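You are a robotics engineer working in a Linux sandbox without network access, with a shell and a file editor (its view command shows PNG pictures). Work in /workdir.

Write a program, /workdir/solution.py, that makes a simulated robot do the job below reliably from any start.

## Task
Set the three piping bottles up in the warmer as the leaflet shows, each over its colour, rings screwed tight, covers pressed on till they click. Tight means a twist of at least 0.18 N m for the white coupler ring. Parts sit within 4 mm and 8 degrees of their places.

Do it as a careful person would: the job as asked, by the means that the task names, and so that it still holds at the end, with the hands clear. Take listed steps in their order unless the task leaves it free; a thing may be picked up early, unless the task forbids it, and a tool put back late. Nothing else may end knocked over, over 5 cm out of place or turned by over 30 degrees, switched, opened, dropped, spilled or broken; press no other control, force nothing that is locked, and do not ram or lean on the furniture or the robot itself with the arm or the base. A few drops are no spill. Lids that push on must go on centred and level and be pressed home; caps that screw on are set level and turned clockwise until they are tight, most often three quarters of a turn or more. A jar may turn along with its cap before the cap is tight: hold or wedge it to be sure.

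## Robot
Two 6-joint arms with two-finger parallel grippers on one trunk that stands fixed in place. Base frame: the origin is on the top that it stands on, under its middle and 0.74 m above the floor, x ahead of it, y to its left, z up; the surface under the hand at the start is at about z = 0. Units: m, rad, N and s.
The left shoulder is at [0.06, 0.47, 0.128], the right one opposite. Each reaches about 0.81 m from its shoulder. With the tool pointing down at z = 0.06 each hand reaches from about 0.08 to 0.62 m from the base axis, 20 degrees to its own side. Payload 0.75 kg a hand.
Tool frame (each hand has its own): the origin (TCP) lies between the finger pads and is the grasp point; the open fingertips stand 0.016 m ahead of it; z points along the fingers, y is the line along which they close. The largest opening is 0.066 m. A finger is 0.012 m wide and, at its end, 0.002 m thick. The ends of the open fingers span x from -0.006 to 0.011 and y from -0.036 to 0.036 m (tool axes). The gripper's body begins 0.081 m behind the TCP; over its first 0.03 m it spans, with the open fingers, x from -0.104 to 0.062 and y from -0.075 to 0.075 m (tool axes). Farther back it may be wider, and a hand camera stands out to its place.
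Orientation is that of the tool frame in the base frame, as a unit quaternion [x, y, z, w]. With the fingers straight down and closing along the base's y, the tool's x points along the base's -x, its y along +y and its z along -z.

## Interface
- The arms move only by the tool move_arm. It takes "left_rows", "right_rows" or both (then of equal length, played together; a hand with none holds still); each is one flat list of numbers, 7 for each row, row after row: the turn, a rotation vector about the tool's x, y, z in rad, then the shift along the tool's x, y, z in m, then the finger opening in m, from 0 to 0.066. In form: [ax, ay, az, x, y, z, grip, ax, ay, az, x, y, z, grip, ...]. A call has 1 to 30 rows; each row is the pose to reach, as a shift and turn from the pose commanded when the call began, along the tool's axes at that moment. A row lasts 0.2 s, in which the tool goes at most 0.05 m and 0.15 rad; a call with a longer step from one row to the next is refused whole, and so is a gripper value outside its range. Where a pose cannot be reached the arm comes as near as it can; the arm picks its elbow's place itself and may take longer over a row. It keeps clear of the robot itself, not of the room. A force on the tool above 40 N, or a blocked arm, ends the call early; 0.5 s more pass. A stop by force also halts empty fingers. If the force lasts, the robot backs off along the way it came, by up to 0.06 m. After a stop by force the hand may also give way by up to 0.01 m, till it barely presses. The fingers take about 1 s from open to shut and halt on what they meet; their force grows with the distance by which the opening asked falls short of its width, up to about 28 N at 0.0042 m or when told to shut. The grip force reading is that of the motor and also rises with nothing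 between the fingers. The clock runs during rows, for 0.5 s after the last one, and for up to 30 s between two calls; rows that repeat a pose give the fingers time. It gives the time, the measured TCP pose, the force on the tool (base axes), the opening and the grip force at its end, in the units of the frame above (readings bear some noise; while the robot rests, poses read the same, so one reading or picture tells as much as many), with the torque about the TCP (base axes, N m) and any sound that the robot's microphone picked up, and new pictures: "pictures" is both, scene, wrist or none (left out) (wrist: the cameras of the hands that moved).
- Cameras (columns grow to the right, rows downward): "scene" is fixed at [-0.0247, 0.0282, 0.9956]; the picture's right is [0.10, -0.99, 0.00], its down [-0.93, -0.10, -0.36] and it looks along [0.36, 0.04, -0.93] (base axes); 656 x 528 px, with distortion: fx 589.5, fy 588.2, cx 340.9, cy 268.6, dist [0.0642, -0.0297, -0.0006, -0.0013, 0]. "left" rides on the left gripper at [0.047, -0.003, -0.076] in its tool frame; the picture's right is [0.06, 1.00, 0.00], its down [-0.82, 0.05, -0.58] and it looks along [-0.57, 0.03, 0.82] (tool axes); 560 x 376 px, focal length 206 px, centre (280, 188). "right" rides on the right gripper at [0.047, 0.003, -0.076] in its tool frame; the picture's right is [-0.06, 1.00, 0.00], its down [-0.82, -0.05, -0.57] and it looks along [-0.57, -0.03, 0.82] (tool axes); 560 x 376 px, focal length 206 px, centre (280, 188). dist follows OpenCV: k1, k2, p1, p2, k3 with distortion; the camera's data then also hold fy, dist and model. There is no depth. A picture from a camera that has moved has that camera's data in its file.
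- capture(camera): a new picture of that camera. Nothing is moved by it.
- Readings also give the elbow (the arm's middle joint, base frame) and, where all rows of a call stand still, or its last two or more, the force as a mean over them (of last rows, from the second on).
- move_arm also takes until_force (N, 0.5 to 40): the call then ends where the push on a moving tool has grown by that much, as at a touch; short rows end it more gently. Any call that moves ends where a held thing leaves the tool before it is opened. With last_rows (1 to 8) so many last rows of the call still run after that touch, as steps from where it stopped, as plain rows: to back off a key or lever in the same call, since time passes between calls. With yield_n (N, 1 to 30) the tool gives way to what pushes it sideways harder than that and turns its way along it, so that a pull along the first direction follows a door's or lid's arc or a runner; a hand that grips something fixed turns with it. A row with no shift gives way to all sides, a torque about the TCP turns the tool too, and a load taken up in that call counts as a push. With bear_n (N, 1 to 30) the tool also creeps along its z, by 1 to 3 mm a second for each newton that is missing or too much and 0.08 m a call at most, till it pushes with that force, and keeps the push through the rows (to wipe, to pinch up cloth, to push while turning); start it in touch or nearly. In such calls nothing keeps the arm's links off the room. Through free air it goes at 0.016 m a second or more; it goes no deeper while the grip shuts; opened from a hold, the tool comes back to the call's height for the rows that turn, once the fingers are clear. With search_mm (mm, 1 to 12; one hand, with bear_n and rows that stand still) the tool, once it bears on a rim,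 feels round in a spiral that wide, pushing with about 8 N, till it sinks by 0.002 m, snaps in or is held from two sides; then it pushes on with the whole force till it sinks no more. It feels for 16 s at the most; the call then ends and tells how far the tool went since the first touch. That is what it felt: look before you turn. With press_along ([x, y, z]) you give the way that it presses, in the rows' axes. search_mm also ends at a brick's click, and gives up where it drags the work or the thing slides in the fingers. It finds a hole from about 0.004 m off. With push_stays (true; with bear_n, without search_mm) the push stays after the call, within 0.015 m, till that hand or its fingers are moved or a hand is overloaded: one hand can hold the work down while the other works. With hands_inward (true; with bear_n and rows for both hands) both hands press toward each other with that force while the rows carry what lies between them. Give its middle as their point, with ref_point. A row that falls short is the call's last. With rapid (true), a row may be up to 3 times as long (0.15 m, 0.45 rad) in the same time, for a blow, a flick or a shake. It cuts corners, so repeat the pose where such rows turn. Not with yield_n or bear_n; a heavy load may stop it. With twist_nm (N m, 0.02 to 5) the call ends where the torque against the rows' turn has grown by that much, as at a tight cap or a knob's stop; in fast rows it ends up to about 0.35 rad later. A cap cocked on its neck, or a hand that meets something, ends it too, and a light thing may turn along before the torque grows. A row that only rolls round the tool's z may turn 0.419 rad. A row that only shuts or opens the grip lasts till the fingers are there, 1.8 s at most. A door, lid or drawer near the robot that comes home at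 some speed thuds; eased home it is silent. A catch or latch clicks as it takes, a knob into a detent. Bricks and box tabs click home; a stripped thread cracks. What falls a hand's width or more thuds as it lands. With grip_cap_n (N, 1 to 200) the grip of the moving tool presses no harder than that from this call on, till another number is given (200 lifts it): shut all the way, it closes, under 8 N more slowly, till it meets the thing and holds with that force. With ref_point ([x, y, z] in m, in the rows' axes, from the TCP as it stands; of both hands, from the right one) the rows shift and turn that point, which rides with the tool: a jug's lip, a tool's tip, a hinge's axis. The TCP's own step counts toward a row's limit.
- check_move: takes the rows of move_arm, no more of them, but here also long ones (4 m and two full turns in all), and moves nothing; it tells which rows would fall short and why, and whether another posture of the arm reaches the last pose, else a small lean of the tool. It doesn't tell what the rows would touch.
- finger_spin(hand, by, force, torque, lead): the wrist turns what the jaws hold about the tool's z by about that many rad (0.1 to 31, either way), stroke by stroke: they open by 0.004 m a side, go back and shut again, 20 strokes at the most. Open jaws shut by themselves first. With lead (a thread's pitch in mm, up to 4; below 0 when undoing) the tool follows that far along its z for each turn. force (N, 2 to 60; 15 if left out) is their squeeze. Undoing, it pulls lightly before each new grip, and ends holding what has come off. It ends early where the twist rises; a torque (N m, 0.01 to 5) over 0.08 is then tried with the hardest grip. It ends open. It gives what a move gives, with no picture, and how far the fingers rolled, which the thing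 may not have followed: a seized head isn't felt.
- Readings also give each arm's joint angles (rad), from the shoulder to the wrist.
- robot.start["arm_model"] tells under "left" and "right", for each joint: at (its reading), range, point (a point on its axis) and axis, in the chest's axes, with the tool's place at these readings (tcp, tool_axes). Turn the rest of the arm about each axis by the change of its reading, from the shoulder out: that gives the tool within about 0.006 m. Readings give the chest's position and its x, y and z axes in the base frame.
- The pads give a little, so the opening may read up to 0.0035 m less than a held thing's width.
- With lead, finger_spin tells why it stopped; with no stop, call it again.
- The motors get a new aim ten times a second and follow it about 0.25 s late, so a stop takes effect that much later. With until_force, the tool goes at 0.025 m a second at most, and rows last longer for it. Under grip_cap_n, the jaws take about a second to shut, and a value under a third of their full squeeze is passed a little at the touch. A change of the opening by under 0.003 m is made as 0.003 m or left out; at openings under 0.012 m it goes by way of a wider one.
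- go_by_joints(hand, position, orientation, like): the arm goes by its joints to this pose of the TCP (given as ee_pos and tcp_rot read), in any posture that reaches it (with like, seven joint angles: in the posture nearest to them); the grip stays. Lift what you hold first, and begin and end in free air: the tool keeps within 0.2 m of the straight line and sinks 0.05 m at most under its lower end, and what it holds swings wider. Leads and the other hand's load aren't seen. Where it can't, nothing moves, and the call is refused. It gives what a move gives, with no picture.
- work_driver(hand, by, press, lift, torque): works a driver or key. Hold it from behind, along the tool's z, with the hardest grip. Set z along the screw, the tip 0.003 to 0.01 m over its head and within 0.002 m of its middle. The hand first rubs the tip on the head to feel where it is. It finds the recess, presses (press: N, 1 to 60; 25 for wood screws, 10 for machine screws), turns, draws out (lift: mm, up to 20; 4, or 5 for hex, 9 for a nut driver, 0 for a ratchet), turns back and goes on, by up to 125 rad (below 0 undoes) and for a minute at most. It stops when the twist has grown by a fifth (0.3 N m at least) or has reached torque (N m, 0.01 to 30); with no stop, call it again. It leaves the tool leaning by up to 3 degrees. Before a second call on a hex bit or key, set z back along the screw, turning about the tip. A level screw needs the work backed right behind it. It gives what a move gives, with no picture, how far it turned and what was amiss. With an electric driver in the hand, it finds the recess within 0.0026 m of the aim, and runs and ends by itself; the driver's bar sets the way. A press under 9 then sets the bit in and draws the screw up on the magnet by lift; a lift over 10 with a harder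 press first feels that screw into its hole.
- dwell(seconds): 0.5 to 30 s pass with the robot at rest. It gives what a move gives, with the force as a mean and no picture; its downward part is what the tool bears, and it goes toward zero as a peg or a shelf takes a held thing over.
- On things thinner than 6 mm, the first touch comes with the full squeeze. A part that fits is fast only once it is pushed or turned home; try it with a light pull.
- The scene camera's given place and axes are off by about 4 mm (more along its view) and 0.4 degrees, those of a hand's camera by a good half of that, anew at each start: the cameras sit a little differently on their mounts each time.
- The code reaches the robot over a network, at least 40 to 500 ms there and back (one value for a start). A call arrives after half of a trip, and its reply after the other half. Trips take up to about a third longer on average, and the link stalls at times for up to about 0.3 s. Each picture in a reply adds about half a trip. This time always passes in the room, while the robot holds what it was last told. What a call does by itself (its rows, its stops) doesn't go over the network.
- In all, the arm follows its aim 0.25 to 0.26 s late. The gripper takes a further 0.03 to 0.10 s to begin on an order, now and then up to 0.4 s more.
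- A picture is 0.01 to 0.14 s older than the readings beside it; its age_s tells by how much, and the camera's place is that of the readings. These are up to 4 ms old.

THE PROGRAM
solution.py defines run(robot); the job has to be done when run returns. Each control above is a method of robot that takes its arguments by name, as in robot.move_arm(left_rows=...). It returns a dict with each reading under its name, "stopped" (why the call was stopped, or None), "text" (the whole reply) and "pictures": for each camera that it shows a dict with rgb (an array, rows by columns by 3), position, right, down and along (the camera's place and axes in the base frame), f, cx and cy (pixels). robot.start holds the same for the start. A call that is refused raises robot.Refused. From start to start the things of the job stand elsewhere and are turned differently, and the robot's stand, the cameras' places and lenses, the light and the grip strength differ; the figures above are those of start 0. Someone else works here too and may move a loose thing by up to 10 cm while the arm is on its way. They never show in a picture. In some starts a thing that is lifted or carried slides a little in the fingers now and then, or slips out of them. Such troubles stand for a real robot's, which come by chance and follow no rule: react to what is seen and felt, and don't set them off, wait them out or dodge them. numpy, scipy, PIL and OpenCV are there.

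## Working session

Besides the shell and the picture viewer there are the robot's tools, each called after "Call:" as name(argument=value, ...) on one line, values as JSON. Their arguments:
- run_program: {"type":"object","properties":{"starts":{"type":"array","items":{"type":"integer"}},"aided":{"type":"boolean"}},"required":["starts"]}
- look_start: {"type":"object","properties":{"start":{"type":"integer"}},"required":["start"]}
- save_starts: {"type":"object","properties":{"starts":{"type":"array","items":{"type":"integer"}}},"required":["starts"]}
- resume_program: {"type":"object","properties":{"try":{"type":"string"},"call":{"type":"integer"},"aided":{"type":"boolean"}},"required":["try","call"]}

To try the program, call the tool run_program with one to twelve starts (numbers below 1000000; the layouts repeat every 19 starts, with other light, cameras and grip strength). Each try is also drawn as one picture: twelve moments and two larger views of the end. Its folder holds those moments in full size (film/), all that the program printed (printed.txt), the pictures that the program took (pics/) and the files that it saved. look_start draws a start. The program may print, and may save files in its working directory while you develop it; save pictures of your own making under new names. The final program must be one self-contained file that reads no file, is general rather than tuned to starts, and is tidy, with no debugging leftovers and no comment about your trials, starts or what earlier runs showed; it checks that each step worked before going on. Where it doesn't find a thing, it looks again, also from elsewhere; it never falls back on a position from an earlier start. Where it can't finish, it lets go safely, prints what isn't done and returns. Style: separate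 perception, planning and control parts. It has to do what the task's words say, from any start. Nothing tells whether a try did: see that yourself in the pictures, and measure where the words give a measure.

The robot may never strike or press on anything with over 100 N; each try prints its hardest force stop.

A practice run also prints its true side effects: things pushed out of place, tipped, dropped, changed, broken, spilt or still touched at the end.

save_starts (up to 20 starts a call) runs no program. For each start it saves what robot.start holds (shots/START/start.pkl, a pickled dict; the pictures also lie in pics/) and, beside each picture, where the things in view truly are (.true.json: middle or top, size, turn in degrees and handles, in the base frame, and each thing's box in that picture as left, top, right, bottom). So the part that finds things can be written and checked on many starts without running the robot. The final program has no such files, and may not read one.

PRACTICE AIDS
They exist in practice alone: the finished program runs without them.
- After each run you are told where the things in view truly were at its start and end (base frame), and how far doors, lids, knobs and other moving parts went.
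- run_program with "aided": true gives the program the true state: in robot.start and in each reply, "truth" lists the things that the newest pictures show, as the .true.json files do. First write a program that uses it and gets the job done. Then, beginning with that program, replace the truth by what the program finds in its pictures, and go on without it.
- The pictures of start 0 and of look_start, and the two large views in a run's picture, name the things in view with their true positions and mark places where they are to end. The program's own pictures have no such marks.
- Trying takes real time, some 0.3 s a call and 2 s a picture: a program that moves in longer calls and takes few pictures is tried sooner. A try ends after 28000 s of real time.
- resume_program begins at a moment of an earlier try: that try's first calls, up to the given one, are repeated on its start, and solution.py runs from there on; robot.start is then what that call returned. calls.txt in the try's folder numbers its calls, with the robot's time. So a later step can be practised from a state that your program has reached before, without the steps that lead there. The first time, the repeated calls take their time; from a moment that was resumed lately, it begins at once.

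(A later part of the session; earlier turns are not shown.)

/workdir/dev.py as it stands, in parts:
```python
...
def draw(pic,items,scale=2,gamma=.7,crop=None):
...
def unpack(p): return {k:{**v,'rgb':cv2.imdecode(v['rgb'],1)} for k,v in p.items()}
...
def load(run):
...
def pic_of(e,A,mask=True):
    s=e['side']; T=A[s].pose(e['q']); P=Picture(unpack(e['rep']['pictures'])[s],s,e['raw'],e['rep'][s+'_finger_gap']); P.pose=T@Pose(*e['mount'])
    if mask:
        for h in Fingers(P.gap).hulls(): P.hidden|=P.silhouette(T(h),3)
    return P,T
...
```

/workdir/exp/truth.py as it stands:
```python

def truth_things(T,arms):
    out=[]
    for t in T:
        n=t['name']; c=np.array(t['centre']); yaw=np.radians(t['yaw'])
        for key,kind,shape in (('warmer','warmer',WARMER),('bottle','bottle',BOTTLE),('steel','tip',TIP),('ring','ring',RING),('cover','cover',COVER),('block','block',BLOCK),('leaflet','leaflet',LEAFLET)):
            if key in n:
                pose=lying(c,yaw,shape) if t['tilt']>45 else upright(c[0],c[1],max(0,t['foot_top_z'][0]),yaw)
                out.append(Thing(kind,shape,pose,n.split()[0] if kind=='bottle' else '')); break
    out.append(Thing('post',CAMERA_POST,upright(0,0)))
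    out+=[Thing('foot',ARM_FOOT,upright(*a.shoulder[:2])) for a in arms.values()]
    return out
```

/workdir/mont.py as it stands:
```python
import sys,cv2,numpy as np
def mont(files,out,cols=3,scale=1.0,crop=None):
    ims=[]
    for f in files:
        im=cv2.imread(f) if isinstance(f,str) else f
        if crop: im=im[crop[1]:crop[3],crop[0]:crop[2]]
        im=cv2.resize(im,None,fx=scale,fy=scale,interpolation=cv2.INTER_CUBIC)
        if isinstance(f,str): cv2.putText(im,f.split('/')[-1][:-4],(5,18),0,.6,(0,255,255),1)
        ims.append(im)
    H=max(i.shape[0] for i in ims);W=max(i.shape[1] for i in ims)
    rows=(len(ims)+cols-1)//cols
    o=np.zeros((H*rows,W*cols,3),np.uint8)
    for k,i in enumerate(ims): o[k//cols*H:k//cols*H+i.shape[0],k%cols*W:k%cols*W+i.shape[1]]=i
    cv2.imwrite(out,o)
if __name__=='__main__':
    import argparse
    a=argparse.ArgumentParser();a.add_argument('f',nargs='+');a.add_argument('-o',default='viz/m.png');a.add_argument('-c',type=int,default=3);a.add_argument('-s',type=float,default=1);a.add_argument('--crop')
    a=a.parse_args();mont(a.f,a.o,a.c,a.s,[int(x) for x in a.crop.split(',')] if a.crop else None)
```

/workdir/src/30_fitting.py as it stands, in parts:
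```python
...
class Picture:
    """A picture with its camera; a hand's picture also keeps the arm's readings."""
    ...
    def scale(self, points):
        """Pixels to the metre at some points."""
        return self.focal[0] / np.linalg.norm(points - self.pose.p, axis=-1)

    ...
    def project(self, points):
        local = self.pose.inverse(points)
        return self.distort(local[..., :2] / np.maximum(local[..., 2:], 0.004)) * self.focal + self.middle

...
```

```bash
cd /workdir && cat src/90_job.py; cat exp/dev0.py; cat dev.py
```

```text
# ----------------------------------------------------------------------------
# The job
# ----------------------------------------------------------------------------
PATIENCE = 10


class Job(Skills):
    """Surveys the table and then works through the leaflet's steps in their order."""

    def __init__(self, robot):
        super().__init__(robot)
        self.looks = itertools.count()
        self.failed = []

    def look_around(self):
        """Pictures of the whole table, from the scene camera and, from new places, from both hands."""
        pictures, number = [], next(self.looks)
        for hand in self.hands.values():
            hand.opening = OPEN
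            for q in survey_postures(hand.arm, number):
                self.go(hand, q, look="wrist")
                pictures.append(hand.picture())
        self.park(hand)
        return [self.scene_picture()] + pictures

    def calibrate_cameras(self):
        for hand in self.hands.values():
            self.calibration.see_fingers(hand.picture())
            hand.grip(0.04, look="wrist")
            self.calibration.see_fingers(hand.picture())
        self.calibration.solve()

    def calibrate_arms(self, pictures):
        """Looks at the warmer from many sides; the pictures are added to those given."""
        calibration, workplace = self.calibration, self.workplace
        for hand in self.hands.values():
            for q in tour(hand.q, calibration_views(calibration, hand.side, workplace.things, 6)):
                self.go(hand, q, look="wrist")
                pictures.append(hand.picture())
                calibration.see_warmer(pictures[-1], workplace.of("bottle"), 25)
                calibration.solve()
        calibration.align_scene(pictures[0], workplace.of("bottle"))

    def survey(self):
        self.workplace = workplace = Workplace(self.arms)
        calibration = self.calibration
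        calibration.sightings.clear()
        self.calibrate_cameras()
        pictures = self.look_around()
        for kind in ("leaflet", "warmer"):
            if not workplace.find(pictures, kind, tolerance=0.05):
                raise Setback(f"the {kind} was not found")
        calibration.warmer = workplace.warmer.pose
        for picture in pictures[1:]:
            calibration.see_warmer(picture, [], 35)
        calibration.solve()
        pictures = [calibration.place(picture) for picture in pictures]
        for colour in COLOURS:
            workplace.find(pictures, "bottle", colour, tolerance=0.04)
        self.calibrate_arms(pictures)
        pictures = [calibration.place(picture) for picture in pictures]
        workplace.warmer.pose, workplace.overview = calibration.warmer, pictures[0]
        workplace.things = workplace.without(*workplace.of("leaflet", "bottle"))
        workplace.find(pictures, "leaflet", tolerance=0.05)
        workplace.find_parts(pictures)
        workplace.find(pictures, "block")
        labels = read_labels(pictures, workplace.warmer, workplace.things)
        if labels is None:
            raise Setback("the warmer's colours could not be read")
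        workplace.warmer.pose, workplace.colours = labels

    def survey_again(self):
        """Looks anew for all loose parts, which may have been moved or have fallen."""
        workplace = self.workplace
        pictures = self.look_around()
        workplace.things, workplace.overview = workplace.without(*workplace.loose()), pictures[0]
        workplace.follow_warmer(pictures)
        workplace.find_parts(pictures, fallen=True)

    def bring(self, kind, slots):
        if len(self.workplace.loose(kind)) < len(slots):
            self.survey_again()
        if len(self.workplace.loose(kind)) < len(slots):
            raise Setback(f"a {kind} was not found")
        plan = plan_transfer(self.arms, self.workplace, kind, slots, self.failed)
        if plan is None:
            raise Setback(f"no way was found to bring a {kind} to its place")
        trace("PLAN", plan.part.name, plan.part.centre * 1e3, plan.side, "slot", plan.slot, "cost %.1f" % plan.cost, "lean %.0f" % np.degrees(np.arcsin(-plan.take.tool.R[2, 0])))  #dev
        hand = self.hands[plan.side]
        self.failed.append(plan)
        if not self.take(plan):
            return
        if plan.slot is None:
            self.put_on_table(hand, plan.goal)
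        else:
            self.put_in(hand, plan.slot)
        self.failed.clear()

    def advance(self):
        """Does the next thing that is open."""
        if self.workplace.colours is None:
            return self.survey()
        stacks = self.workplace.stacks
        for slot, stack in enumerate(stacks):
            if stack and stack[-1].state == DOUBTFUL:
                return self.set_again(slot)
            if stack and stack[-1].state == SET:
                return self.screw(slot) if stack[-1].kind == "ring" else self.press(slot)
        level = min(len(stack) for stack in stacks)
        self.bring(STEPS[level], [slot for slot, stack in enumerate(stacks) if len(stack) == level])

    def free_hands(self):
        """Gets the hands clear and empty after a setback."""
        for hand in self.hands.values():
            if hand.part:
                hand.grip(0.0)
                if hand.gap < GRIPS[hand.part.kind].width - 0.007:
                    self.workplace.things.remove(hand.part)
                    hand.part = None
            if not hand.part and hand.gap < 0.05:
                hand.grip(min(OPEN, hand.gap + 0.016))
            if hand.pose.p[2] < 0.2:
                hand.rise(STAND_OFF)
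            if hand.part:
                goal = plan_set_down(hand.arm, hand.part, hand.hold, self.workplace.things)
                if goal is None:
                    raise Setback(f"there is no place to leave the {hand.part.name}")
                self.put_on_table(hand, goal)

    def work(self):
        """Advances till all is done, or till many attempts in a row have brought nothing."""
        least, stalled, troubled = np.inf, 0, False
        while stalled < PATIENCE and self.workplace.undone():
            if max(h.reply["clock"] for h in self.hands.values()) > 1350: break  #dev
            try:
                if troubled:
                    self.free_hands()
                troubled = False
                self.advance()
            except (Setback, self.robot.Refused) as setback:
                print(f"Setback: {setback}"[:200])
                trace("SETBACK", setback)  #dev
                troubled = True
            left = len(self.workplace.undone())
            least, stalled = min(least, left), 0 if left < least else stalled + 1
        return troubled

    def finish(self, troubled):
        """Leaves the hands empty and out of the way, and tells how things stand."""
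        for _ in range(3):
            try:
                if troubled:
                    self.free_hands()
                for hand in self.hands.values():
                    self.park(hand)
                break
            except (Setback, self.robot.Refused):
                troubled = True
        undone = self.workplace.undone()
        print("Not done: " + "; ".join(undone) if undone else "All three bottles are set up.")


def run(robot):
    job = Job(robot)
    begin(job)  #dev
    job.finish(job.work())
    trace("END", len(job.workplace.undone()), "cpu", time.process_time(), "rss", __import__("resource").getrusage(0).ru_maxrss // 1024)  #dev


import pickle, time, os, sys
np.set_printoptions(precision=1,suppress=True,linewidth=220)
OUT=open('log.txt','w'); PK=open('log.pkl','wb'); COUNT=[0]; TRUTH={}; JOB=[]
def trace(*a): print(*a,file=OUT,flush=True)
def pack(pics): return {k:{**v,'rgb':cv2.imencode('.png',np.asarray(v['rgb']),[16,1])[1]} for k,v in pics.items()}
def record(**e): pickle.dump(e,PK); PK.flush()
def begin(job): JOB.append(job); record(start={**job.robot.start,'pictures':pack(job.robot.start['pictures'])})
def state():
    W=JOB[0].workplace
    return dict(things=[(t.kind,t.colour,t.pose.R,t.pose.p,t.state) for t in W.things],stacks=[[W.things.index(p) for p in s] for s in W.stacks],colours=W.colours,
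        hands={s:(h.command,h.opening,h.part and h.part in W.things and W.things.index(h.part),h.hold and (h.hold.R,h.hold.p),(h.bias.R,h.bias.p)) for s,h in JOB[0].hands.items()},scene=JOB[0].calibration.scene.p)
def trace_call(h,options):
    r=h.reply; s=h.side; c=h.calibration
    f=sys._getframe(1); names=[]
    while f and f.f_code.co_name!='run': names.append(f.f_code.co_name); f=f.f_back
    tag='<'.join([n for n in names if n not in('send','follow','travel','drive')][:3])
    record(n=COUNT[0],side=s,tag=tag,rep={**r,'pictures':pack({k:v for k,v in r['pictures'].items() if k==s})},q=h.q,command=h.command.copy(),raw=h.reading,state=c.state.copy(),mount=(c.mount(s).R,c.mount(s).p),options=dict(options),previous=getattr(h,'previous',None),job=state())
    extra={k:v for k,v in r.items() if not k.startswith(('left','right','chest')) and k not in('stopped','text','clock','pictures','truth')}
    tr=''
    if r.get('truth') and r['pictures']:
        t=min(r['truth'],key=lambda t:length(np.array(t['centre'])-h.pose.p))
        if length(np.array(t['centre'])-h.pose.p)<.09: tr='| %s %s y%s t%s'%(t['name'].split()[-1],(np.array(t['centre'])*1e3).round().astype(int),t['yaw'],t['tilt'])
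    trace(COUNT[0],tag,s[0],'t=%.0f'%r['clock'],h.pose.p*1e3,'F',r[s+'_contact_force'],'Tz',r[s+'_ft_torque'][2],'gap',h.gap,(r['stopped'] or '')[:130],extra or '',tr); COUNT[0]+=1
def trace_scene(r): record(scene=pack({'scene':r['pictures']['scene']}),truth=r.get('truth'))
def trace_found(kind,found,missing):
    if missing: trace('   found',kind,'%d/%d'%(len(found),missing),*[(t.colour,(t.centre*1e3).round().astype(int).tolist(),round(float(t.debug[0]),1)) for t in found])
def trace_fit(what,fit,expected,point):
    record(fit=(what,fit.pose.R,fit.pose.p,fit.score,expected.R,expected.p))
    trace('   fit',what,'%.2f n=%d'%(fit.score,fit.count),((fit.pose@expected.inverse)(point)-point)*1e3,np.degrees(rotation_vector(fit.pose.R@expected.R.T)))
import glob,pickle,json,sys,time
for f in sorted(glob.glob('/workdir/src/*.py')): exec(compile(open(f).read(),f,'exec'))
np.set_printoptions(precision=2,suppress=True,linewidth=160)
from mont import mont
def draw(pic,items,scale=2,gamma=.7,crop=None):
    im=(255*(pic.rgb/255)**gamma).astype(np.uint8)[...,::-1].copy()
    im[pic.hidden>0]=im[pic.hidden>0]*.6+[60,0,0]
    im=cv2.resize(im,None,fx=scale,fy=scale,interpolation=cv2.INTER_CUBIC)
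    for k,it in enumerate(items):
        o=visible_outline(pic,it[0],it[1],it[2] if len(it)>2 else ())
        for u in o.pixels: cv2.circle(im,tuple((((u+.5)*scale-.5)*16).round().astype(int).tolist()),10 if scale<4 else 16,[(0,255,0),(0,0,255),(255,255,0),(255,0,255)][k%4],-1,cv2.LINE_AA,4)
    if crop is not None:
        c,r=crop; x,y=int(c[0]*scale),int(c[1]*scale); r=int(r*scale); im=np.pad(im,((r,r),(r,r),(0,0))); x=min(max(x,0),im.shape[1]-2*r);y=min(max(y,0),im.shape[0]-2*r); im=im[y:y+2*r,x:x+2*r].copy()
    return im
def tcp(rep,s): return Pose(Rotation.from_quat(rep[s+'_tcp_rot']).as_matrix(),np.array(rep[s+'_ee_pos']))
def truthpose(t): return upright(t['centre'][0],t['centre'][1],0,np.radians(t['yaw']))
def unpack(p): return {k:{**v,'rgb':cv2.imdecode(v['rgb'],1)} for k,v in p.items()}
def records(run):
    f=open(f'runs/{run}/log.pkl','rb'); out=[]
    while True:
        try: out.append(pickle.load(f))
        except EOFError: return out
def load(run):
    S=int(run.split('start')[-1]); st=pickle.load(open(f'shots/{S%19}/start.pkl','rb')); L={}; e=None
    for r in records(run):
        if 'n' in r: e=L[r['n']]=r
        elif 'fit' in r and e is not None: e.setdefault('fits',[]).append(r['fit'])
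        elif 'start' in r: st={**r['start'],'pictures':unpack(r['start']['pictures'])}; L['start']=st
        elif 'scene' in r: L.setdefault('scenes',[]).append(r)
        elif 'shot' in r and e is not None: e['rep']['pictures']=r['shot']
    return L,{s:Arm(st,s) for s in SIDES}
def pic_of(e,A,mask=True):
    s=e['side']; T=A[s].pose(e['q']); P=Picture(unpack(e['rep']['pictures'])[s],s,e['raw'],e['rep'][s+'_finger_gap']); P.pose=T@Pose(*e['mount'])
    if mask:
        for h in Fingers(P.gap).hulls(): P.hidden|=P.silhouette(T(h),3)
    return P,T
RUNS=[f'016_start{S}' for S in (19,20,21,22,25,27,28,30,31,32,35,37)]
def survey(run,final=True):
    L,A=load(run); cal=Calibration(L['start']); E=[e for k,e in L.items() if isinstance(k,int)]
    cal.state=(E[-1] if final else E[3])['state'].copy(); pics=[pic_of(e,A)[0] for e in E[2:] if e['rep']['pictures']]
    for P in pics: cal.place(P)
    T={}
    for tr in [L['start']['truth'],L['scenes'][0]['truth']]+[e['rep'].get('truth',[]) for e in E]:
        for t in tr: T[t['name'],round(t['centre'][0]*20+.013),round(t['centre'][1]*20+.013)]=t
    U=[]
    for t in T.values():
        if not any(u['name']==t['name'] and length(np.subtract(u['centre'],t['centre']))<.01 for u in U): U.append(t)
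    return cal,Picture(unpack(L['scenes'][0]['scene'])['scene']),pics,truth_things(U,A)
exec(open('/workdir/exp/truth.py').read())
def world(S):
    st=pickle.load(open(f'shots/{S}/start.pkl','rb')); A={s:Arm(st,s) for s in SIDES}
    return st,A,truth_things(json.load(open(f'shots/{S}/pics/000_scene.true.json'))['things'],A)
def trace(*a): print(*a)
def trace_found(*a): pass
def trace_fit(what,fit,expected,point): print('   fit',what,'%.2f n=%d'%(fit.score,fit.count),((fit.pose@expected.inverse)(point)-point)*1e3,np.degrees(rotation_vector(fit.pose.R@expected.R.T)))
SH=dict(warmer=WARMER,bottle=BOTTLE,tip=TIP,ring=RING,cover=COVER,block=BLOCK,leaflet=LEAFLET,post=CAMERA_POST,foot=ARM_FOOT)
def place_of(e,A):
    W=Workplace(A); j=e['job']; W.things=[Thing(k,SH[k],Pose(R,p),c,f) for k,c,R,p,f in j['things']]; W.stacks=[[W.things[i] for i in s] for s in j['stacks']]; W.colours=j['colours']; return W
def show(run,calls,cols=3,scale=1.2,fits=True,out='viz/m.png'):
    L,A=load(run); ims=[]
    for n in calls:
        e=L[n]; P,T=pic_of(e,A); P.pose=Pose(*e['job']['hands'][e['side']][4])@P.pose
        im=draw(P,[],scale=scale); cv2.putText(im,str(n)+' '+e['tag'],(5,18),0,.6,(0,255,255),1); ims.append(im)
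    mont(ims,out,cols)
```

```bash
cd /workdir && grep -n -v "^   fit\|^   at \|^   miss" runs/021_start89/log.txt | sed -n '55,200p' | cut -c1-230
```

```text
83:38 descend<close_in<take l t=148 [285.5 190.7  91.7] F [0.9, -1.5, 2.2] Tz 0.02 gap 0.0643   | bottle [276 198  46] y163.0 t0
86:39 descend<close_in<take l t=150 [285.2 191.4  67.7] F [-0.4, -0.1, 2.5] Tz 0.02 gap 0.0643   | bottle [276 198  46] y163.0 t0
89:40 grip<pick_up<take l t=152 [284.8 191.3  67. ] F [0.3, 0.7, 6.0] Tz 0.02 gap 0.0393   
90:41 glide<rise<pick_up l t=154 [284.4 191.7 122.6] F [0.9, -2.1, 0.8] Tz -0.01 gap 0.0 stopped in row 5 (left hand): the held thing left the tool; the commanded pose is now the measured one {'stopped in row 5 (left hand)': 'the 
91:SETBACK the left arm was stopped: stopped in row 5 (left hand): the held thing left the tool; the commanded pose is now the measured one
92:42 grip<free_hands<work l t=155 [284.4 191.7 122.6] F [0.1, -1.4, 1.6] Tz 0.04 gap 0.0   
93:43 grip<free_hands<work l t=156 [284.7 191.4 122.6] F [2.1, -1.8, 0.2] Tz 0.01 gap 0.016   
94:44 glide<rise<free_hands l t=158 [285.4 189.9 177.4] F [1.1, -1.3, -1.7] Tz -0.02 gap 0.016   
95:45 go<look_around<survey_again l t=160 [219.5 119.9 289.3] F [-2.8, 4.3, -2.8] Tz 0.01 gap 0.066   
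96:46 go<look_around<survey_again l t=162 [341.2 242.8 288.2] F [-4.8, 3.5, -3.5] Tz 0.01 gap 0.066   
97:47 park<go<look_around l t=165 [158.9 728.8 272.2] F [2.1, 3.0, 2.0] Tz 0.0 gap 0.066   
98:48 go<look_around<survey_again r t=169 [ 221.2 -121.2  279.8] F [-3.7, -3.9, -4.2] Tz -0.03 gap 0.066   
99:49 go<look_around<survey_again r t=172 [ 341.  -238.5  288.5] F [-5.6, -4.4, -3.5] Tz 0.01 gap 0.066   
100:50 park<look_around<survey_again r t=175 [ 158.6 -730.3  273.3] F [1.7, -5.1, 2.7] Tz 0.04 gap 0.066   
101:   warmer off by 0.22721245864852 0.017336480988596536
102:   found bottle 1/1 ('orange', [282, 191, 45], 2.4)
103:   found bottle 1/1 ('purple', [395, 198, 46], 2.6)
104:   found ring 3/3 ('', [207, 55, 8], 2.3) ('', [537, -409, 8], 0.5) ('', [223, -445, 8], 0.5)
105:   found cover 3/3 ('', [185, -126, 10], 2.4) ('', [306, -280, 9], 2.0) ('', [406, -120, 9], 1.6)
106:   found tip 3/3 ('', [226, -249, 21], 1.6) ('', [522, -255, 21], 1.4) ('', [82, -201, 21], 0.8)
107:PLAN purple bottle [394.5 197.7  45.7] left slot 2 cost 0.6 lean 24
108:51 go<approach<take l t=196 [391.6 205.5 113.3] F [0.1, 0.1, 2.5] Tz -0.01 gap 0.066   | bottle [386 208  46] y-134.0 t0
112:52 descend<close_in<take l t=199 [392.5 201.1  91.7] F [0.1, 0.1, 2.5] Tz -0.03 gap 0.066   | bottle [386 208  46] y-134.0 t0
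115:53 descend<close_in<take l t=200 [392.  201.8  68.8] F [0.1, 0.5, 1.3] Tz -0.01 gap 0.066   | bottle [386 208  46] y-134.0 t0
118:54 grip<pick_up<take l t=202 [391.5 200.8  68.1] F [0.8, 0.4, 6.3] Tz -0.02 gap 0.0393   
119:55 glide<rise<pick_up l t=204 [391.7 201.6 121.4] F [0.6, 0.0, -4.3] Tz 0.03 gap 0.0393   | bottle [386 208 100] y-133.0 t0
121:   hold vs plan [-1.1 -0.  -1.2] [0.2 0.5 0.9]
122:56 go<approach<carry l t=208 [327.4 -63.2 128.6] F [0.8, -0.9, 0.2] Tz 0.0 gap 0.0393   | bottle [323 -58 108] y-168.0 t1
125:57 descend<lower<insert l t=210 [328.7 -63.3 126.2] F [6.0, -8.9, -2.0] Tz 0.01 gap 0.0393   | bottle [325 -58 105] y-167.0 t1
129:58 descend<lower<insert l t=212 [329.6 -63.6 119.2] F [0.2, -0.1, 1.4] Tz -0.04 gap 0.0393   | bottle [325 -59  98] y-168.0 t1
133:59 descend<lower<insert l t=214 [328.9 -63.5 104.7] F [0.4, -0.5, 0.7] Tz 0.0 gap 0.0393   | bottle [324 -59  85] y-168.0 t1
137:60 descend<lower<insert l t=217 [328.7 -63.   80.8] F [0.1, 1.0, 4.7] Tz -0.05 gap 0.0393   | bottle [325 -59  60] y-168.0 t1
141:61 grip<release<put_in l t=218 [328.5 -64.5  80.1] F [0.2, -1.0, 1.9] Tz -0.02 gap 0.0603   
142:62 glide<rise<release l t=220 [326.7 -65.  138.4] F [1.6, -1.6, -2.4] Tz 0.03 gap 0.0603   | bottle [325 -60  60] y-168.0 t0
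146:PLAN orange bottle [281.6 190.8  44.8] left slot 0 cost 0.1 lean 0
147:63 go<approach<take l t=223 [280.5 190.7 124.5] F [-0.8, -1.1, 1.5] Tz 0.01 gap 0.0643   | bottle [274 199  46] y165.0 t0
151:64 descend<close_in<take l t=225 [283.9 191.8  91. ] F [-0.1, 0.0, 3.2] Tz -0.01 gap 0.0643   | bottle [274 199  46] y165.0 t0
154:65 descend<close_in<take l t=227 [284.5 192.2  67.9] F [1.0, 0.3, 2.6] Tz 0.01 gap 0.0643   | bottle [274 199  46] y165.0 t0
157:66 grip<pick_up<take l t=229 [284.  192.2  67.4] F [0.8, 0.3, 6.6] Tz 0.0 gap 0.0393   
158:67 glide<rise<pick_up l t=230 [283.3 192.  123.1] F [1.3, -0.3, -4.9] Tz -0.01 gap 0.0393   | bottle [273 200 101] y165.0 t0
160:   hold vs plan [ 0.3  0.2 -0.6] [-0.2  0.6 -0.3]
161:68 go<approach<carry l t=234 [301.4  78.7 133.3] F [0.3, -1.4, 0.9] Tz 0.04 gap 0.0393   | bottle [294  88 111] y101.0 t1
164:69 descend<lower<insert l t=236 [300.5  78.8 124.4] F [1.8, -3.4, 0.2] Tz 0.0 gap 0.0393   | bottle [294  89 104] y102.0 t1
168:70 descend<lower<insert l t=238 [302.3  79.7 118.9] F [1.3, -1.1, -0.7] Tz 0.02 gap 0.0393   | bottle [295  88  99] y102.0 t1
172:71 descend<lower<insert l t=240 [300.7  79.9 105.5] F [0.7, -0.7, 0.1] Tz 0.0 gap 0.0393   | bottle [294  89  86] y102.0 t1
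176:72 descend<lower<insert l t=243 [300.2  79.3  81.8] F [0.5, -0.8, 1.0] Tz -0.08 gap 0.0393   | bottle [294  88  61] y102.0 t1
180:73 grip<release<put_in l t=245 [300.4  80.1  81.6] F [-1.7, 2.4, 0.1] Tz -0.05 gap 0.0603   
181:74 glide<rise<release l t=246 [299.6  80.6 139.7] F [0.3, -1.5, -2.4] Tz -0.01 gap 0.0603   | bottle [293  88  60] y102.0 t0
185:PLAN tip [ 226.3 -249.1   20.6] right slot 2 cost 0.0 lean 0
186:75 park<go<approach l t=253 [160.2 732.3 269. ] F [0.9, 3.7, 1.8] Tz -0.02 gap 0.0603   
187:76 go<approach<take r t=257 [ 229.9 -254.5   77. ] F [0.8, 2.0, 2.1] Tz -0.02 gap 0.04   | tip [ 224 -242   21] y-148.0 t0
191:77 descend<close_in<take r t=259 [ 227.8 -246.6   54.4] F [0.2, -0.4, 3.6] Tz 0.05 gap 0.04   | tip [ 224 -242   21] y-148.0 t0
194:78 descend<close_in<take r t=261 [ 226.6 -246.1   29.8] F [1.3, 1.1, 3.4] Tz 0.06 gap 0.04   | tip [ 224 -242   21] y-148.0 t0
197:79 grip<pick_up<take r t=262 [ 226.6 -246.1   29.5] F [0.3, 0.2, 4.5] Tz 0.01 gap 0.0173   
198:80 glide<rise<pick_up r t=264 [ 226.9 -246.4   82.8] F [0.7, 0.3, -4.5] Tz -0.02 gap 0.0173   | tip [ 224 -242   74] y-148.0 t0
200:   hold vs plan [-0.4 -0.  -0.9] [ 0.3 -1.1  0.4]
201:81 go<approach<carry r t=266 [332.  -65.1 178.9] F [-4.5, -7.9, -3.6] Tz -0.02 gap 0.0173   | tip [325 -59 170] y-148.0 t2
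205:82 descend<lower<insert r t=269 [328.9 -65.4 160.7] F [6.0, 7.7, 2.1] Tz -0.01 gap 0.0173   | tip [325 -60 151] y-147.0 t1
210:83 descend<lower<insert r t=271 [329.7 -65.2 146. ] F [0.8, 1.1, 2.0] Tz 0.03 gap 0.0173   | tip [325 -59 137] y-148.0 t0
215:84 descend<lower<insert r t=272 [329.3 -65.2 139.9] F [0.6, 1.3, 1.7] Tz 0.02 gap 0.0173   | tip [325 -59 131] y-148.0 t0
220:85 descend<lower<insert r t=275 [330.  -65.  127.6] F [1.0, 2.4, 9.6] Tz 0.0 gap 0.0173   | tip [326 -60 120] y-148.0 t0
225:86 grip<release<put_in r t=276 [328.6 -66.6 123.8] F [-3.0, -3.2, -0.4] Tz -0.05 gap 0.0363   
226:87 glide<rise<release r t=278 [329.1 -67.6 178.7] F [0.6, 0.2, -2.4] Tz 0.0 gap 0.0363   | tip [325 -60 120] y-148.0 t0
230:PLAN tip [  82.4 -201.3   20.5] right slot 1 cost 0.1 lean 12
231:88 go<approach<take r t=283 [  82.7 -200.3   85.2] F [-1.0, 0.5, 2.9] Tz 0.03 gap 0.0403   | tip [  76 -192   21] y-118.0 t0
235:89 descend<close_in<take r t=285 [  80.5 -195.7   54. ] F [-0.9, 0.5, 3.7] Tz 0.06 gap 0.0403   | tip [  76 -192   21] y-118.0 t0
238:90 descend<close_in<take r t=286 [  79.6 -195.    30.1] F [-1.1, 0.4, 3.4] Tz 0.02 gap 0.0403   | tip [  76 -192   21] y-118.0 t0
241:91 grip<pick_up<take r t=288 [  79.8 -195.8   28.8] F [0.4, 1.2, 4.5] Tz -0.03 gap 0.0175   
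242:92 glide<rise<pick_up r t=290 [  80.  -196.4   82.7] F [0.7, 0.3, -4.5] Tz 0.02 gap 0.0175   | tip [  77 -192   75] y-119.0 t0
244:   hold vs plan [-0.4  0.  -1.9] [ 0.2 -1.2  0.1]
245:93 go<approach<carry r t=292 [249.3 -14.3 170.5] F [-0.7, -2.8, -0.8] Tz -0.04 gap 0.0 stopped in row 7 (right hand): the held thing left the tool; the commanded pose is now the measured one {'heard': 'thud', 'stopped in row 7
246:SETBACK the right arm was stopped: stopped in row 7 (right hand): the held thing left the tool; the commanded pose is now the measured one
247:94 grip<free_hands<work r t=293 [249.3 -14.3 170.5] F [0.1, -2.6, -1.4] Tz -0.02 gap 0.0   
248:95 grip<free_hands<work r t=294 [249.7 -14.5 170.5] F [0.8, 1.4, 0.1] Tz -0.01 gap 0.016   
249:96 glide<rise<free_hands r t=296 [249.8 -14.2 222.4] F [-3.3, -7.1, -3.8] Tz -0.01 gap 0.016   
250:97 park<go<look_around r t=301 [ 161.5 -733.5  266.2] F [2.3, -4.5, 2.1] Tz 0.0 gap 0.016   
251:98 go<look_around<survey_again l t=304 [281.5 281.5 283. ] F [-2.8, 2.4, -1.9] Tz 0.01 gap 0.066   
252:99 go<look_around<survey_again l t=306 [400.6 396.2 289. ] F [0.1, -1.1, -1.4] Tz 0.06 gap 0.066   
253:100 go<look_around<survey_again l t=308 [359.2 361.5 289.4] F [3.5, -2.0, 2.7] Tz 0.01 gap 0.066   
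254:101 park<go<look_around l t=312 [160.9 731.4 275.4] F [1.4, 3.8, 0.6] Tz 0.0 gap 0.066   
255:102 go<look_around<survey_again r t=315 [ 281.6 -278.2  284.8] F [-4.2, -2.7, -3.7] Tz -0.04 gap 0.0658   
256:103 go<look_around<survey_again r t=317 [ 399.4 -398.4  287.1] F [0.4, 1.1, -1.3] Tz -0.02 gap 0.0658   
257:104 go<look_around<survey_again r t=319 [ 359.5 -361.4  288.5] F [4.2, 3.1, 2.8] Tz -0.09 gap 0.0658   
258:105 park<look_around<survey_again r t=323 [ 163.3 -732.4  275.5] F [1.2, -4.1, 3.3] Tz 0.04 gap 0.0658   
259:   found ring 3/3 ('', [527, -410, 8], 1.5) ('', [215, -441, 8], 1.4) ('', [207, 53, 8], 0.9)
260:   found cover 3/3 ('', [405, -121, 9], 2.4) ('', [306, -281, 9], 1.9) ('', [187, -128, 10], 1.1)
261:   found tip 2/2 ('', [520, -255, 21], 1.2) ('', [832, 358, 12], 0.2)
262:PLAN tip [ 520.4 -254.8   20.6] right slot 1 cost 0.1 lean 12
263:106 go<approach<take r t=345 [ 517.  -256.7   71.5] F [1.5, 1.8, 2.3] Tz 0.05 gap 0.0398   | tip [ 519 -245   21] y-29.0 t0
267:107 descend<close_in<take r t=347 [ 520.7 -256.9   53.9] F [1.1, 0.8, 3.3] Tz 0.03 gap 0.0398   | tip [ 519 -245   21] y-29.0 t0
270:108 descend<close_in<take r t=349 [ 521.3 -256.4   29.8] F [0.1, 0.7, 1.9] Tz 0.05 gap 0.0398   | tip [ 519 -245   21] y-29.0 t0
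273:109 grip<pick_up<take r t=350 [ 521.5 -256.3   29.4] F [-1.2, -0.2, 4.1] Tz -0.03 gap 0.0175   
274:110 glide<rise<pick_up r t=352 [ 521.9 -255.7   82.5] F [0.1, 0.2, -3.0] Tz 0.03 gap 0.0175   | tip [ 521 -245   74] y-28.0 t0
276:   hold vs plan [-1.  -0.  -0.1] [-0.2 -1.8 -0.1]
277:111 go<approach<carry r t=355 [315.1   5.2 181.1] F [-3.8, -7.9, -4.1] Tz 0.02 gap 0.0175   | tip [309  13 171] y1.0 t3
282:112 descend<lower<insert r t=358 [312.9   6.5 159.9] F [3.6, 6.3, 1.2] Tz 0.0 gap 0.0175   | tip [309  16 151] y2.0 t2
287:113 descend<lower<insert r t=360 [315.9   7.6 148. ] F [5.2, 8.4, 1.3] Tz -0.01 gap 0.0175   | tip [310  16 138] y2.0 t2
293:114 descend<lower<insert r t=362 [314.3   7.  137.3] F [5.1, 7.6, 1.3] Tz -0.02 gap 0.0175   | tip [309  15 130] y2.0 t1
298:115 descend<lower<insert r t=364 [314.9   7.4 127.7] F [0.5, 0.2, 6.0] Tz -0.03 gap 0.0175   | tip [309  15 120] y2.0 t1
303:116 grip<release<put_in r t=365 [315.9   6.4 124.6] F [0.2, 1.0, 2.1] Tz -0.02 gap 0.0355   
304:117 glide<rise<release r t=367 [316.    6.2 178.8] F [-4.8, -7.9, -3.4] Tz -0.01 gap 0.0355   | tip [309  15 120] y2.0 t0
308:SETBACK no way was found to bring a tip to its place
309:118 grip<free_hands<work r t=371 [315.6   6.6 180.4] F [1.5, 4.1, 2.0] Tz 0.02 gap 0.0515   
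310:119 glide<rise<free_hands r t=373 [315.8   7.1 235.2] F [0.9, 2.3, 1.8] Tz 0.01 gap 0.0515   
311:SETBACK no way was found to bring a tip to its place
312:SETBACK no way was found to bring a tip to its place
313:SETBACK no way was found to bring a tip to its place
314:SETBACK no way was found to bring a tip to its place
315:SETBACK no way was found to bring a tip to its place
316:SETBACK no way was found to bring a tip to its place
317:SETBACK no way was found to bring a tip to its place
318:SETBACK no way was found to bring a tip to its place
319:SETBACK no way was found to bring a tip to its place
320:120 park<finish r t=397 [ 160.1 -732.6  266.8] F [1.4, -4.6, 1.5] Tz 0.01 gap 0.0515   
321:END 7 cpu 141.902698058 rss 225
```

```bash
cd /workdir && cat exp/truth.py dig.py moved.py t_plan.py; cat runs/021_start89/printed.txt | tail -30
```

```text
def truth_things(T,arms):
    out=[]
    for t in T:
        n=t['name']; c=np.array(t['centre']); yaw=np.radians(t['yaw'])
        for key,kind,shape in (('warmer','warmer',WARMER),('bottle','bottle',BOTTLE),('steel','tip',TIP),('ring','ring',RING),('cover','cover',COVER),('block','block',BLOCK),('leaflet','leaflet',LEAFLET)):
            if key in n:
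                pose=lying(c,yaw,shape) if t['tilt']>45 else upright(c[0],c[1],max(0,t['foot_top_z'][0]),yaw)
                out.append(Thing(kind,shape,pose,n.split()[0] if kind=='bottle' else '')); break
    out.append(Thing('post',CAMERA_POST,upright(0,0)))
    out+=[Thing('foot',ARM_FOOT,upright(*a.shoulder[:2])) for a in arms.values()]
    return out
import glob,re,sys,collections,numpy as np
for f in sorted(glob.glob(f'runs/{sys.argv[1]}*/log.txt')):
    last='';ev=[];F=[];end='';n=collections.Counter();ring=[]
    for l in open(f):
        if l[:1].isdigit():
            last=l.split()[0]; m=re.search(r'F \[(.*?)\]',l); v=np.array(eval(m.group(1)))
            if 'press<advance' not in l: F.append((round(float(np.linalg.norm(v))),last,l.split()[1].split('<')[1] if '<' in l.split()[1] else ''))
            rest=l.split('gap')[1].split('|')[0].split(None,1)
            if len(rest)>1 and rest[1].strip() and 'snap' not in rest[1] and 'twist' not in rest[1] and 'torque' not in rest[1]: ev.append(f'{last}:{rest[1].strip()[:90]}')
        elif l.startswith('END'): end=' '.join(w[:5] for w in l.split())
        elif re.search('SETBACK|NOT |GONE|RIM|searching|warmer off|slot None|SLID',l):
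            t=l.strip()[:70]; t='staging' if 'slot None' in l else t; n[t]+=1
            if n[t]<4: ev.append(f'{last}:{t}')
        elif 'fit held far' in l:
            v=[float(x) for x in re.findall(r'-?\d+\.\d*',l)]
            if np.linalg.norm(v[1:4])>3.5 or np.linalg.norm(v[4:7])>6: ev.append(f'{last}:far {v[0]} {np.linalg.norm(v[1:4]):.0f}mm {np.linalg.norm(v[4:7]):.0f}deg')
    print(f.split('/')[1],end,'F',sorted(F)[-2:],'\n    ','; '.join(ev))
from dev import *
for f in sorted(glob.glob(f'runs/{sys.argv[1]}*/log.pkl')):
    run=f.split('/')[1]; S=int(run.split('start')[1])
    known=[(t['name'],np.array(t['centre'])) for g in glob.glob(f'shots/{S%19}/pics/*.true.json') for t in json.load(open(g))['things']]
    out=[]; n=0; tool=np.zeros(3)
    for r in records(run):
        if 'n' in r: n=r['n']; tool=np.array(r['rep'][r['side']+'_ee_pos'])
        tr=r.get('truth') or r.get('rep',{}).get('truth') or r.get('start',{}).get('truth') or []
        for t in tr:
            c=np.array(t['centre']); low=c[2]<{'bottle':.05,'leaflet':.2,'bowl':.1}.get(t['name'].split()[-1],.03)
            if low and not any(k==t['name'] and length(c-p)<.008 for k,p in known):
                known.append((t['name'],c))
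                if n and length(c-tool)>.03 and any(w in t['name'] for w in ('bottle','tip','ring','warmer','block','leaflet')): out.append((n,t['name'].split()[-1],(c*1e3).round().astype(int).tolist()))
    print(run,out)
from dev import *
def trace_found(*a): pass
for S in range(int(sys.argv[1]),19,2):
    st,A,T=world(S); W=Workplace(A); W.things=T; W.colours=COLOURS; t0=time.time(); line=''
    Q={s:parked(A[s]) for s in SIDES}
    def go(s,q,gap,part=None,hold=None):
        global line
        for o in SIDES:
            if o!=s and np.abs(Q[o]-parked(A[o])).max()>.1:
                if plan_route(A[o],Q[o],parked(A[o]),.056,W.without(part)) is None: line+='NOPARK '
                Q[o]=parked(A[o])
        if plan_route(A[s],Q[s],q,gap,W.without(part),hold and hold(part.shape.hull)) is None: line+='NOROUTE '
        Q[s]=q
    for kind in STEPS:
        line+='| '
        for _ in range(7):
            slots=[k for k in range(3) if len(W.stacks[k])<=STEPS.index(kind)]
            if not slots or not W.loose(kind): break
            p=plan_transfer(A,W,kind,slots)
            if not p: line+='---- '; break
            go(p.side,p.take.above,GRIPS[kind].opening)
            g=stance_for(A[p.side],kind,p.goal,p.hold,GRIPS[kind].opening,W.without(p.part,*(W.stacks[p.slot] if p.slot is not None else ())))
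            go(p.side,g.above,GRIPS[kind].width,p.part,p.hold)
            line+='%s%+d%s:%.1f '%(p.side[0],np.degrees(np.arcsin(-p.take.tool.R[2,0])),'S' if p.slot is None else '',p.cost); p.part.pose=p.goal
            if p.slot is not None:
                W.stacks[p.slot].append(p.part)
                if kind=='ring':
                    k=plan_stroke(A,p.part,W.without(*W.stacks[p.slot])); line+='(%s%.0f/%.0f) '%(k.side[0],np.degrees(np.arcsin(-k.grasp.R[2,0])),np.degrees(k.span)) if k else '(NOSTROKE) '
                    go(k.side,A[k.side].solve((p.part.pose@k.grasp).shifted(Z*.04)),.056)
                if kind=='cover':
                    k=plan_press(A,p.part,W.without(*W.stacks[p.slot])); line+='(%s%.0f) '%(k[0][0],np.degrees(np.arcsin(-k[1].tool.R[2,0]))) if k else '(NOPRESS) '
                    go(k[0],k[1].above,.036)
    print(S,line if 'NO' in line or '--' in line else 'ok '+str(line.count('S:')),'%.0fs'%(time.time()-t0),flush=True)
Setback: the left arm was stopped: stopped in row 5 (left hand): the held thing left the tool; the commanded pose is now the measured one
Setback: the right arm was stopped: stopped in row 7 (right hand): the held thing left the tool; the commanded pose is now the measured one
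Setback: no way was found to bring a tip to its place
Setback: no way was found to bring a tip to its place
Setback: no way was found to bring a tip to its place
Setback: no way was found to bring a tip to its place
Setback: no way was found to bring a tip to its place
Setback: no way was found to bring a tip to its place
Setback: no way was found to bring a tip to its place
Setback: no way was found to bring a tip to its place
Setback: no way was found to bring a tip to its place
Setback: no way was found to bring a tip to its place
Not done: the tip at the orange place is not set; the ring at the orange place is not set; the cover at the orange place is not set; the ring at the green place is not set; the cover at the green place is not set; the ring at the purple place is not set; the cover at the purple place is not set
```

```bash
cd /workdir && cat > t_a.py <<'E'
from dev import *
L,A=load('021_start89')
for n in range(93,106):
    e=L[n]
    for t in e['rep'].get('truth') or []:
        if 'tip' in t['name'] and abs(t['centre'][0]-.168)<.02: print(n,t); break
c=np.array([.168,-.027,.009]); ims=[]
sc=[s for s in L['scenes']]
P=Picture(unpack(sc[-3]['scene'])['scene']); 
ims.append(draw(P,[],scale=6,crop=(P.project(c),35)))
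for n in (98,99,100,102,103,104):
    P,T=pic_of(L[n],A); print(n,P.project(c),P.scale(c))
    ims.append(draw(P,[],scale=6,crop=(P.project(c),35)))
mont(ims,'viz/m.png',4)
E
python3 t_a.py
```

```text
93 {'name': 'steel piping tip', 'centre': [0.168, -0.027, 0.009], 'size': [0.025, 0.025, 0.041], 'yaw': 136.0, 'tilt': 106, 'foot_top_z': [-0.014, 0.031]}
94 {'name': 'steel piping tip', 'centre': [0.168, -0.027, 0.009], 'size': [0.025, 0.025, 0.041], 'yaw': 136.0, 'tilt': 106, 'foot_top_z': [-0.014, 0.031]}
95 {'name': 'steel piping tip', 'centre': [0.168, -0.027, 0.009], 'size': [0.025, 0.025, 0.041], 'yaw': 136.0, 'tilt': 106, 'foot_top_z': [-0.014, 0.031]}
96 {'name': 'steel piping tip', 'centre': [0.168, -0.027, 0.009], 'size': [0.025, 0.025, 0.041], 'yaw': 136.0, 'tilt': 106, 'foot_top_z': [-0.014, 0.031]}
97 {'name': 'steel piping tip', 'centre': [0.168, -0.027, 0.009], 'size': [0.025, 0.025, 0.041], 'yaw': 136.0, 'tilt': 106, 'foot_top_z': [-0.014, 0.031]}
98 {'name': 'steel piping tip', 'centre': [0.168, -0.027, 0.009], 'size': [0.025, 0.025, 0.041], 'yaw': 136.0, 'tilt': 106, 'foot_top_z': [-0.014, 0.031]}
99 {'name': 'steel piping tip', 'centre': [0.168, -0.027, 0.009], 'size': [0.025, 0.025, 0.041], 'yaw': 136.0, 'tilt': 106, 'foot_top_z': [-0.014, 0.031]}
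100 {'name': 'steel piping tip', 'centre': [0.168, -0.027, 0.009], 'size': [0.025, 0.025, 0.041], 'yaw': 136.0, 'tilt': 106, 'foot_top_z': [-0.014, 0.031]}
101 {'name': 'steel piping tip', 'centre': [0.168, -0.027, 0.009], 'size': [0.025, 0.025, 0.041], 'yaw': 136.0, 'tilt': 106, 'foot_top_z': [-0.014, 0.031]}
102 {'name': 'steel piping tip', 'centre': [0.168, -0.027, 0.009], 'size': [0.025, 0.025, 0.041], 'yaw': 136.0, 'tilt': 106, 'foot_top_z': [-0.014, 0.031]}
103 {'name': 'steel piping tip', 'centre': [0.168, -0.027, 0.009], 'size': [0.025, 0.025, 0.041], 'yaw': 136.0, 'tilt': 106, 'foot_top_z': [-0.014, 0.031]}
104 {'name': 'steel piping tip', 'centre': [0.168, -0.027, 0.009], 'size': [0.025, 0.025, 0.041], 'yaw': 136.0, 'tilt': 106, 'foot_top_z': [-0.014, 0.031]}
105 {'name': 'steel piping tip', 'centre': [0.168, -0.027, 0.009], 'size': [0.025, 0.025, 0.041], 'yaw': 136.0, 'tilt': 106, 'foot_top_z': [-0.014, 0.031]}
98 [ 79.67 171.74] 421.58827589912374
99 [153.44 309.2 ] 331.0838112388508
100 [275.4  366.18] 356.5633198583635
102 [449.18 157.64] 453.58932246196946
103 [405.47 291.6 ] 353.46617149483325
104 [297.25 348.7 ] 381.9792660179525
```

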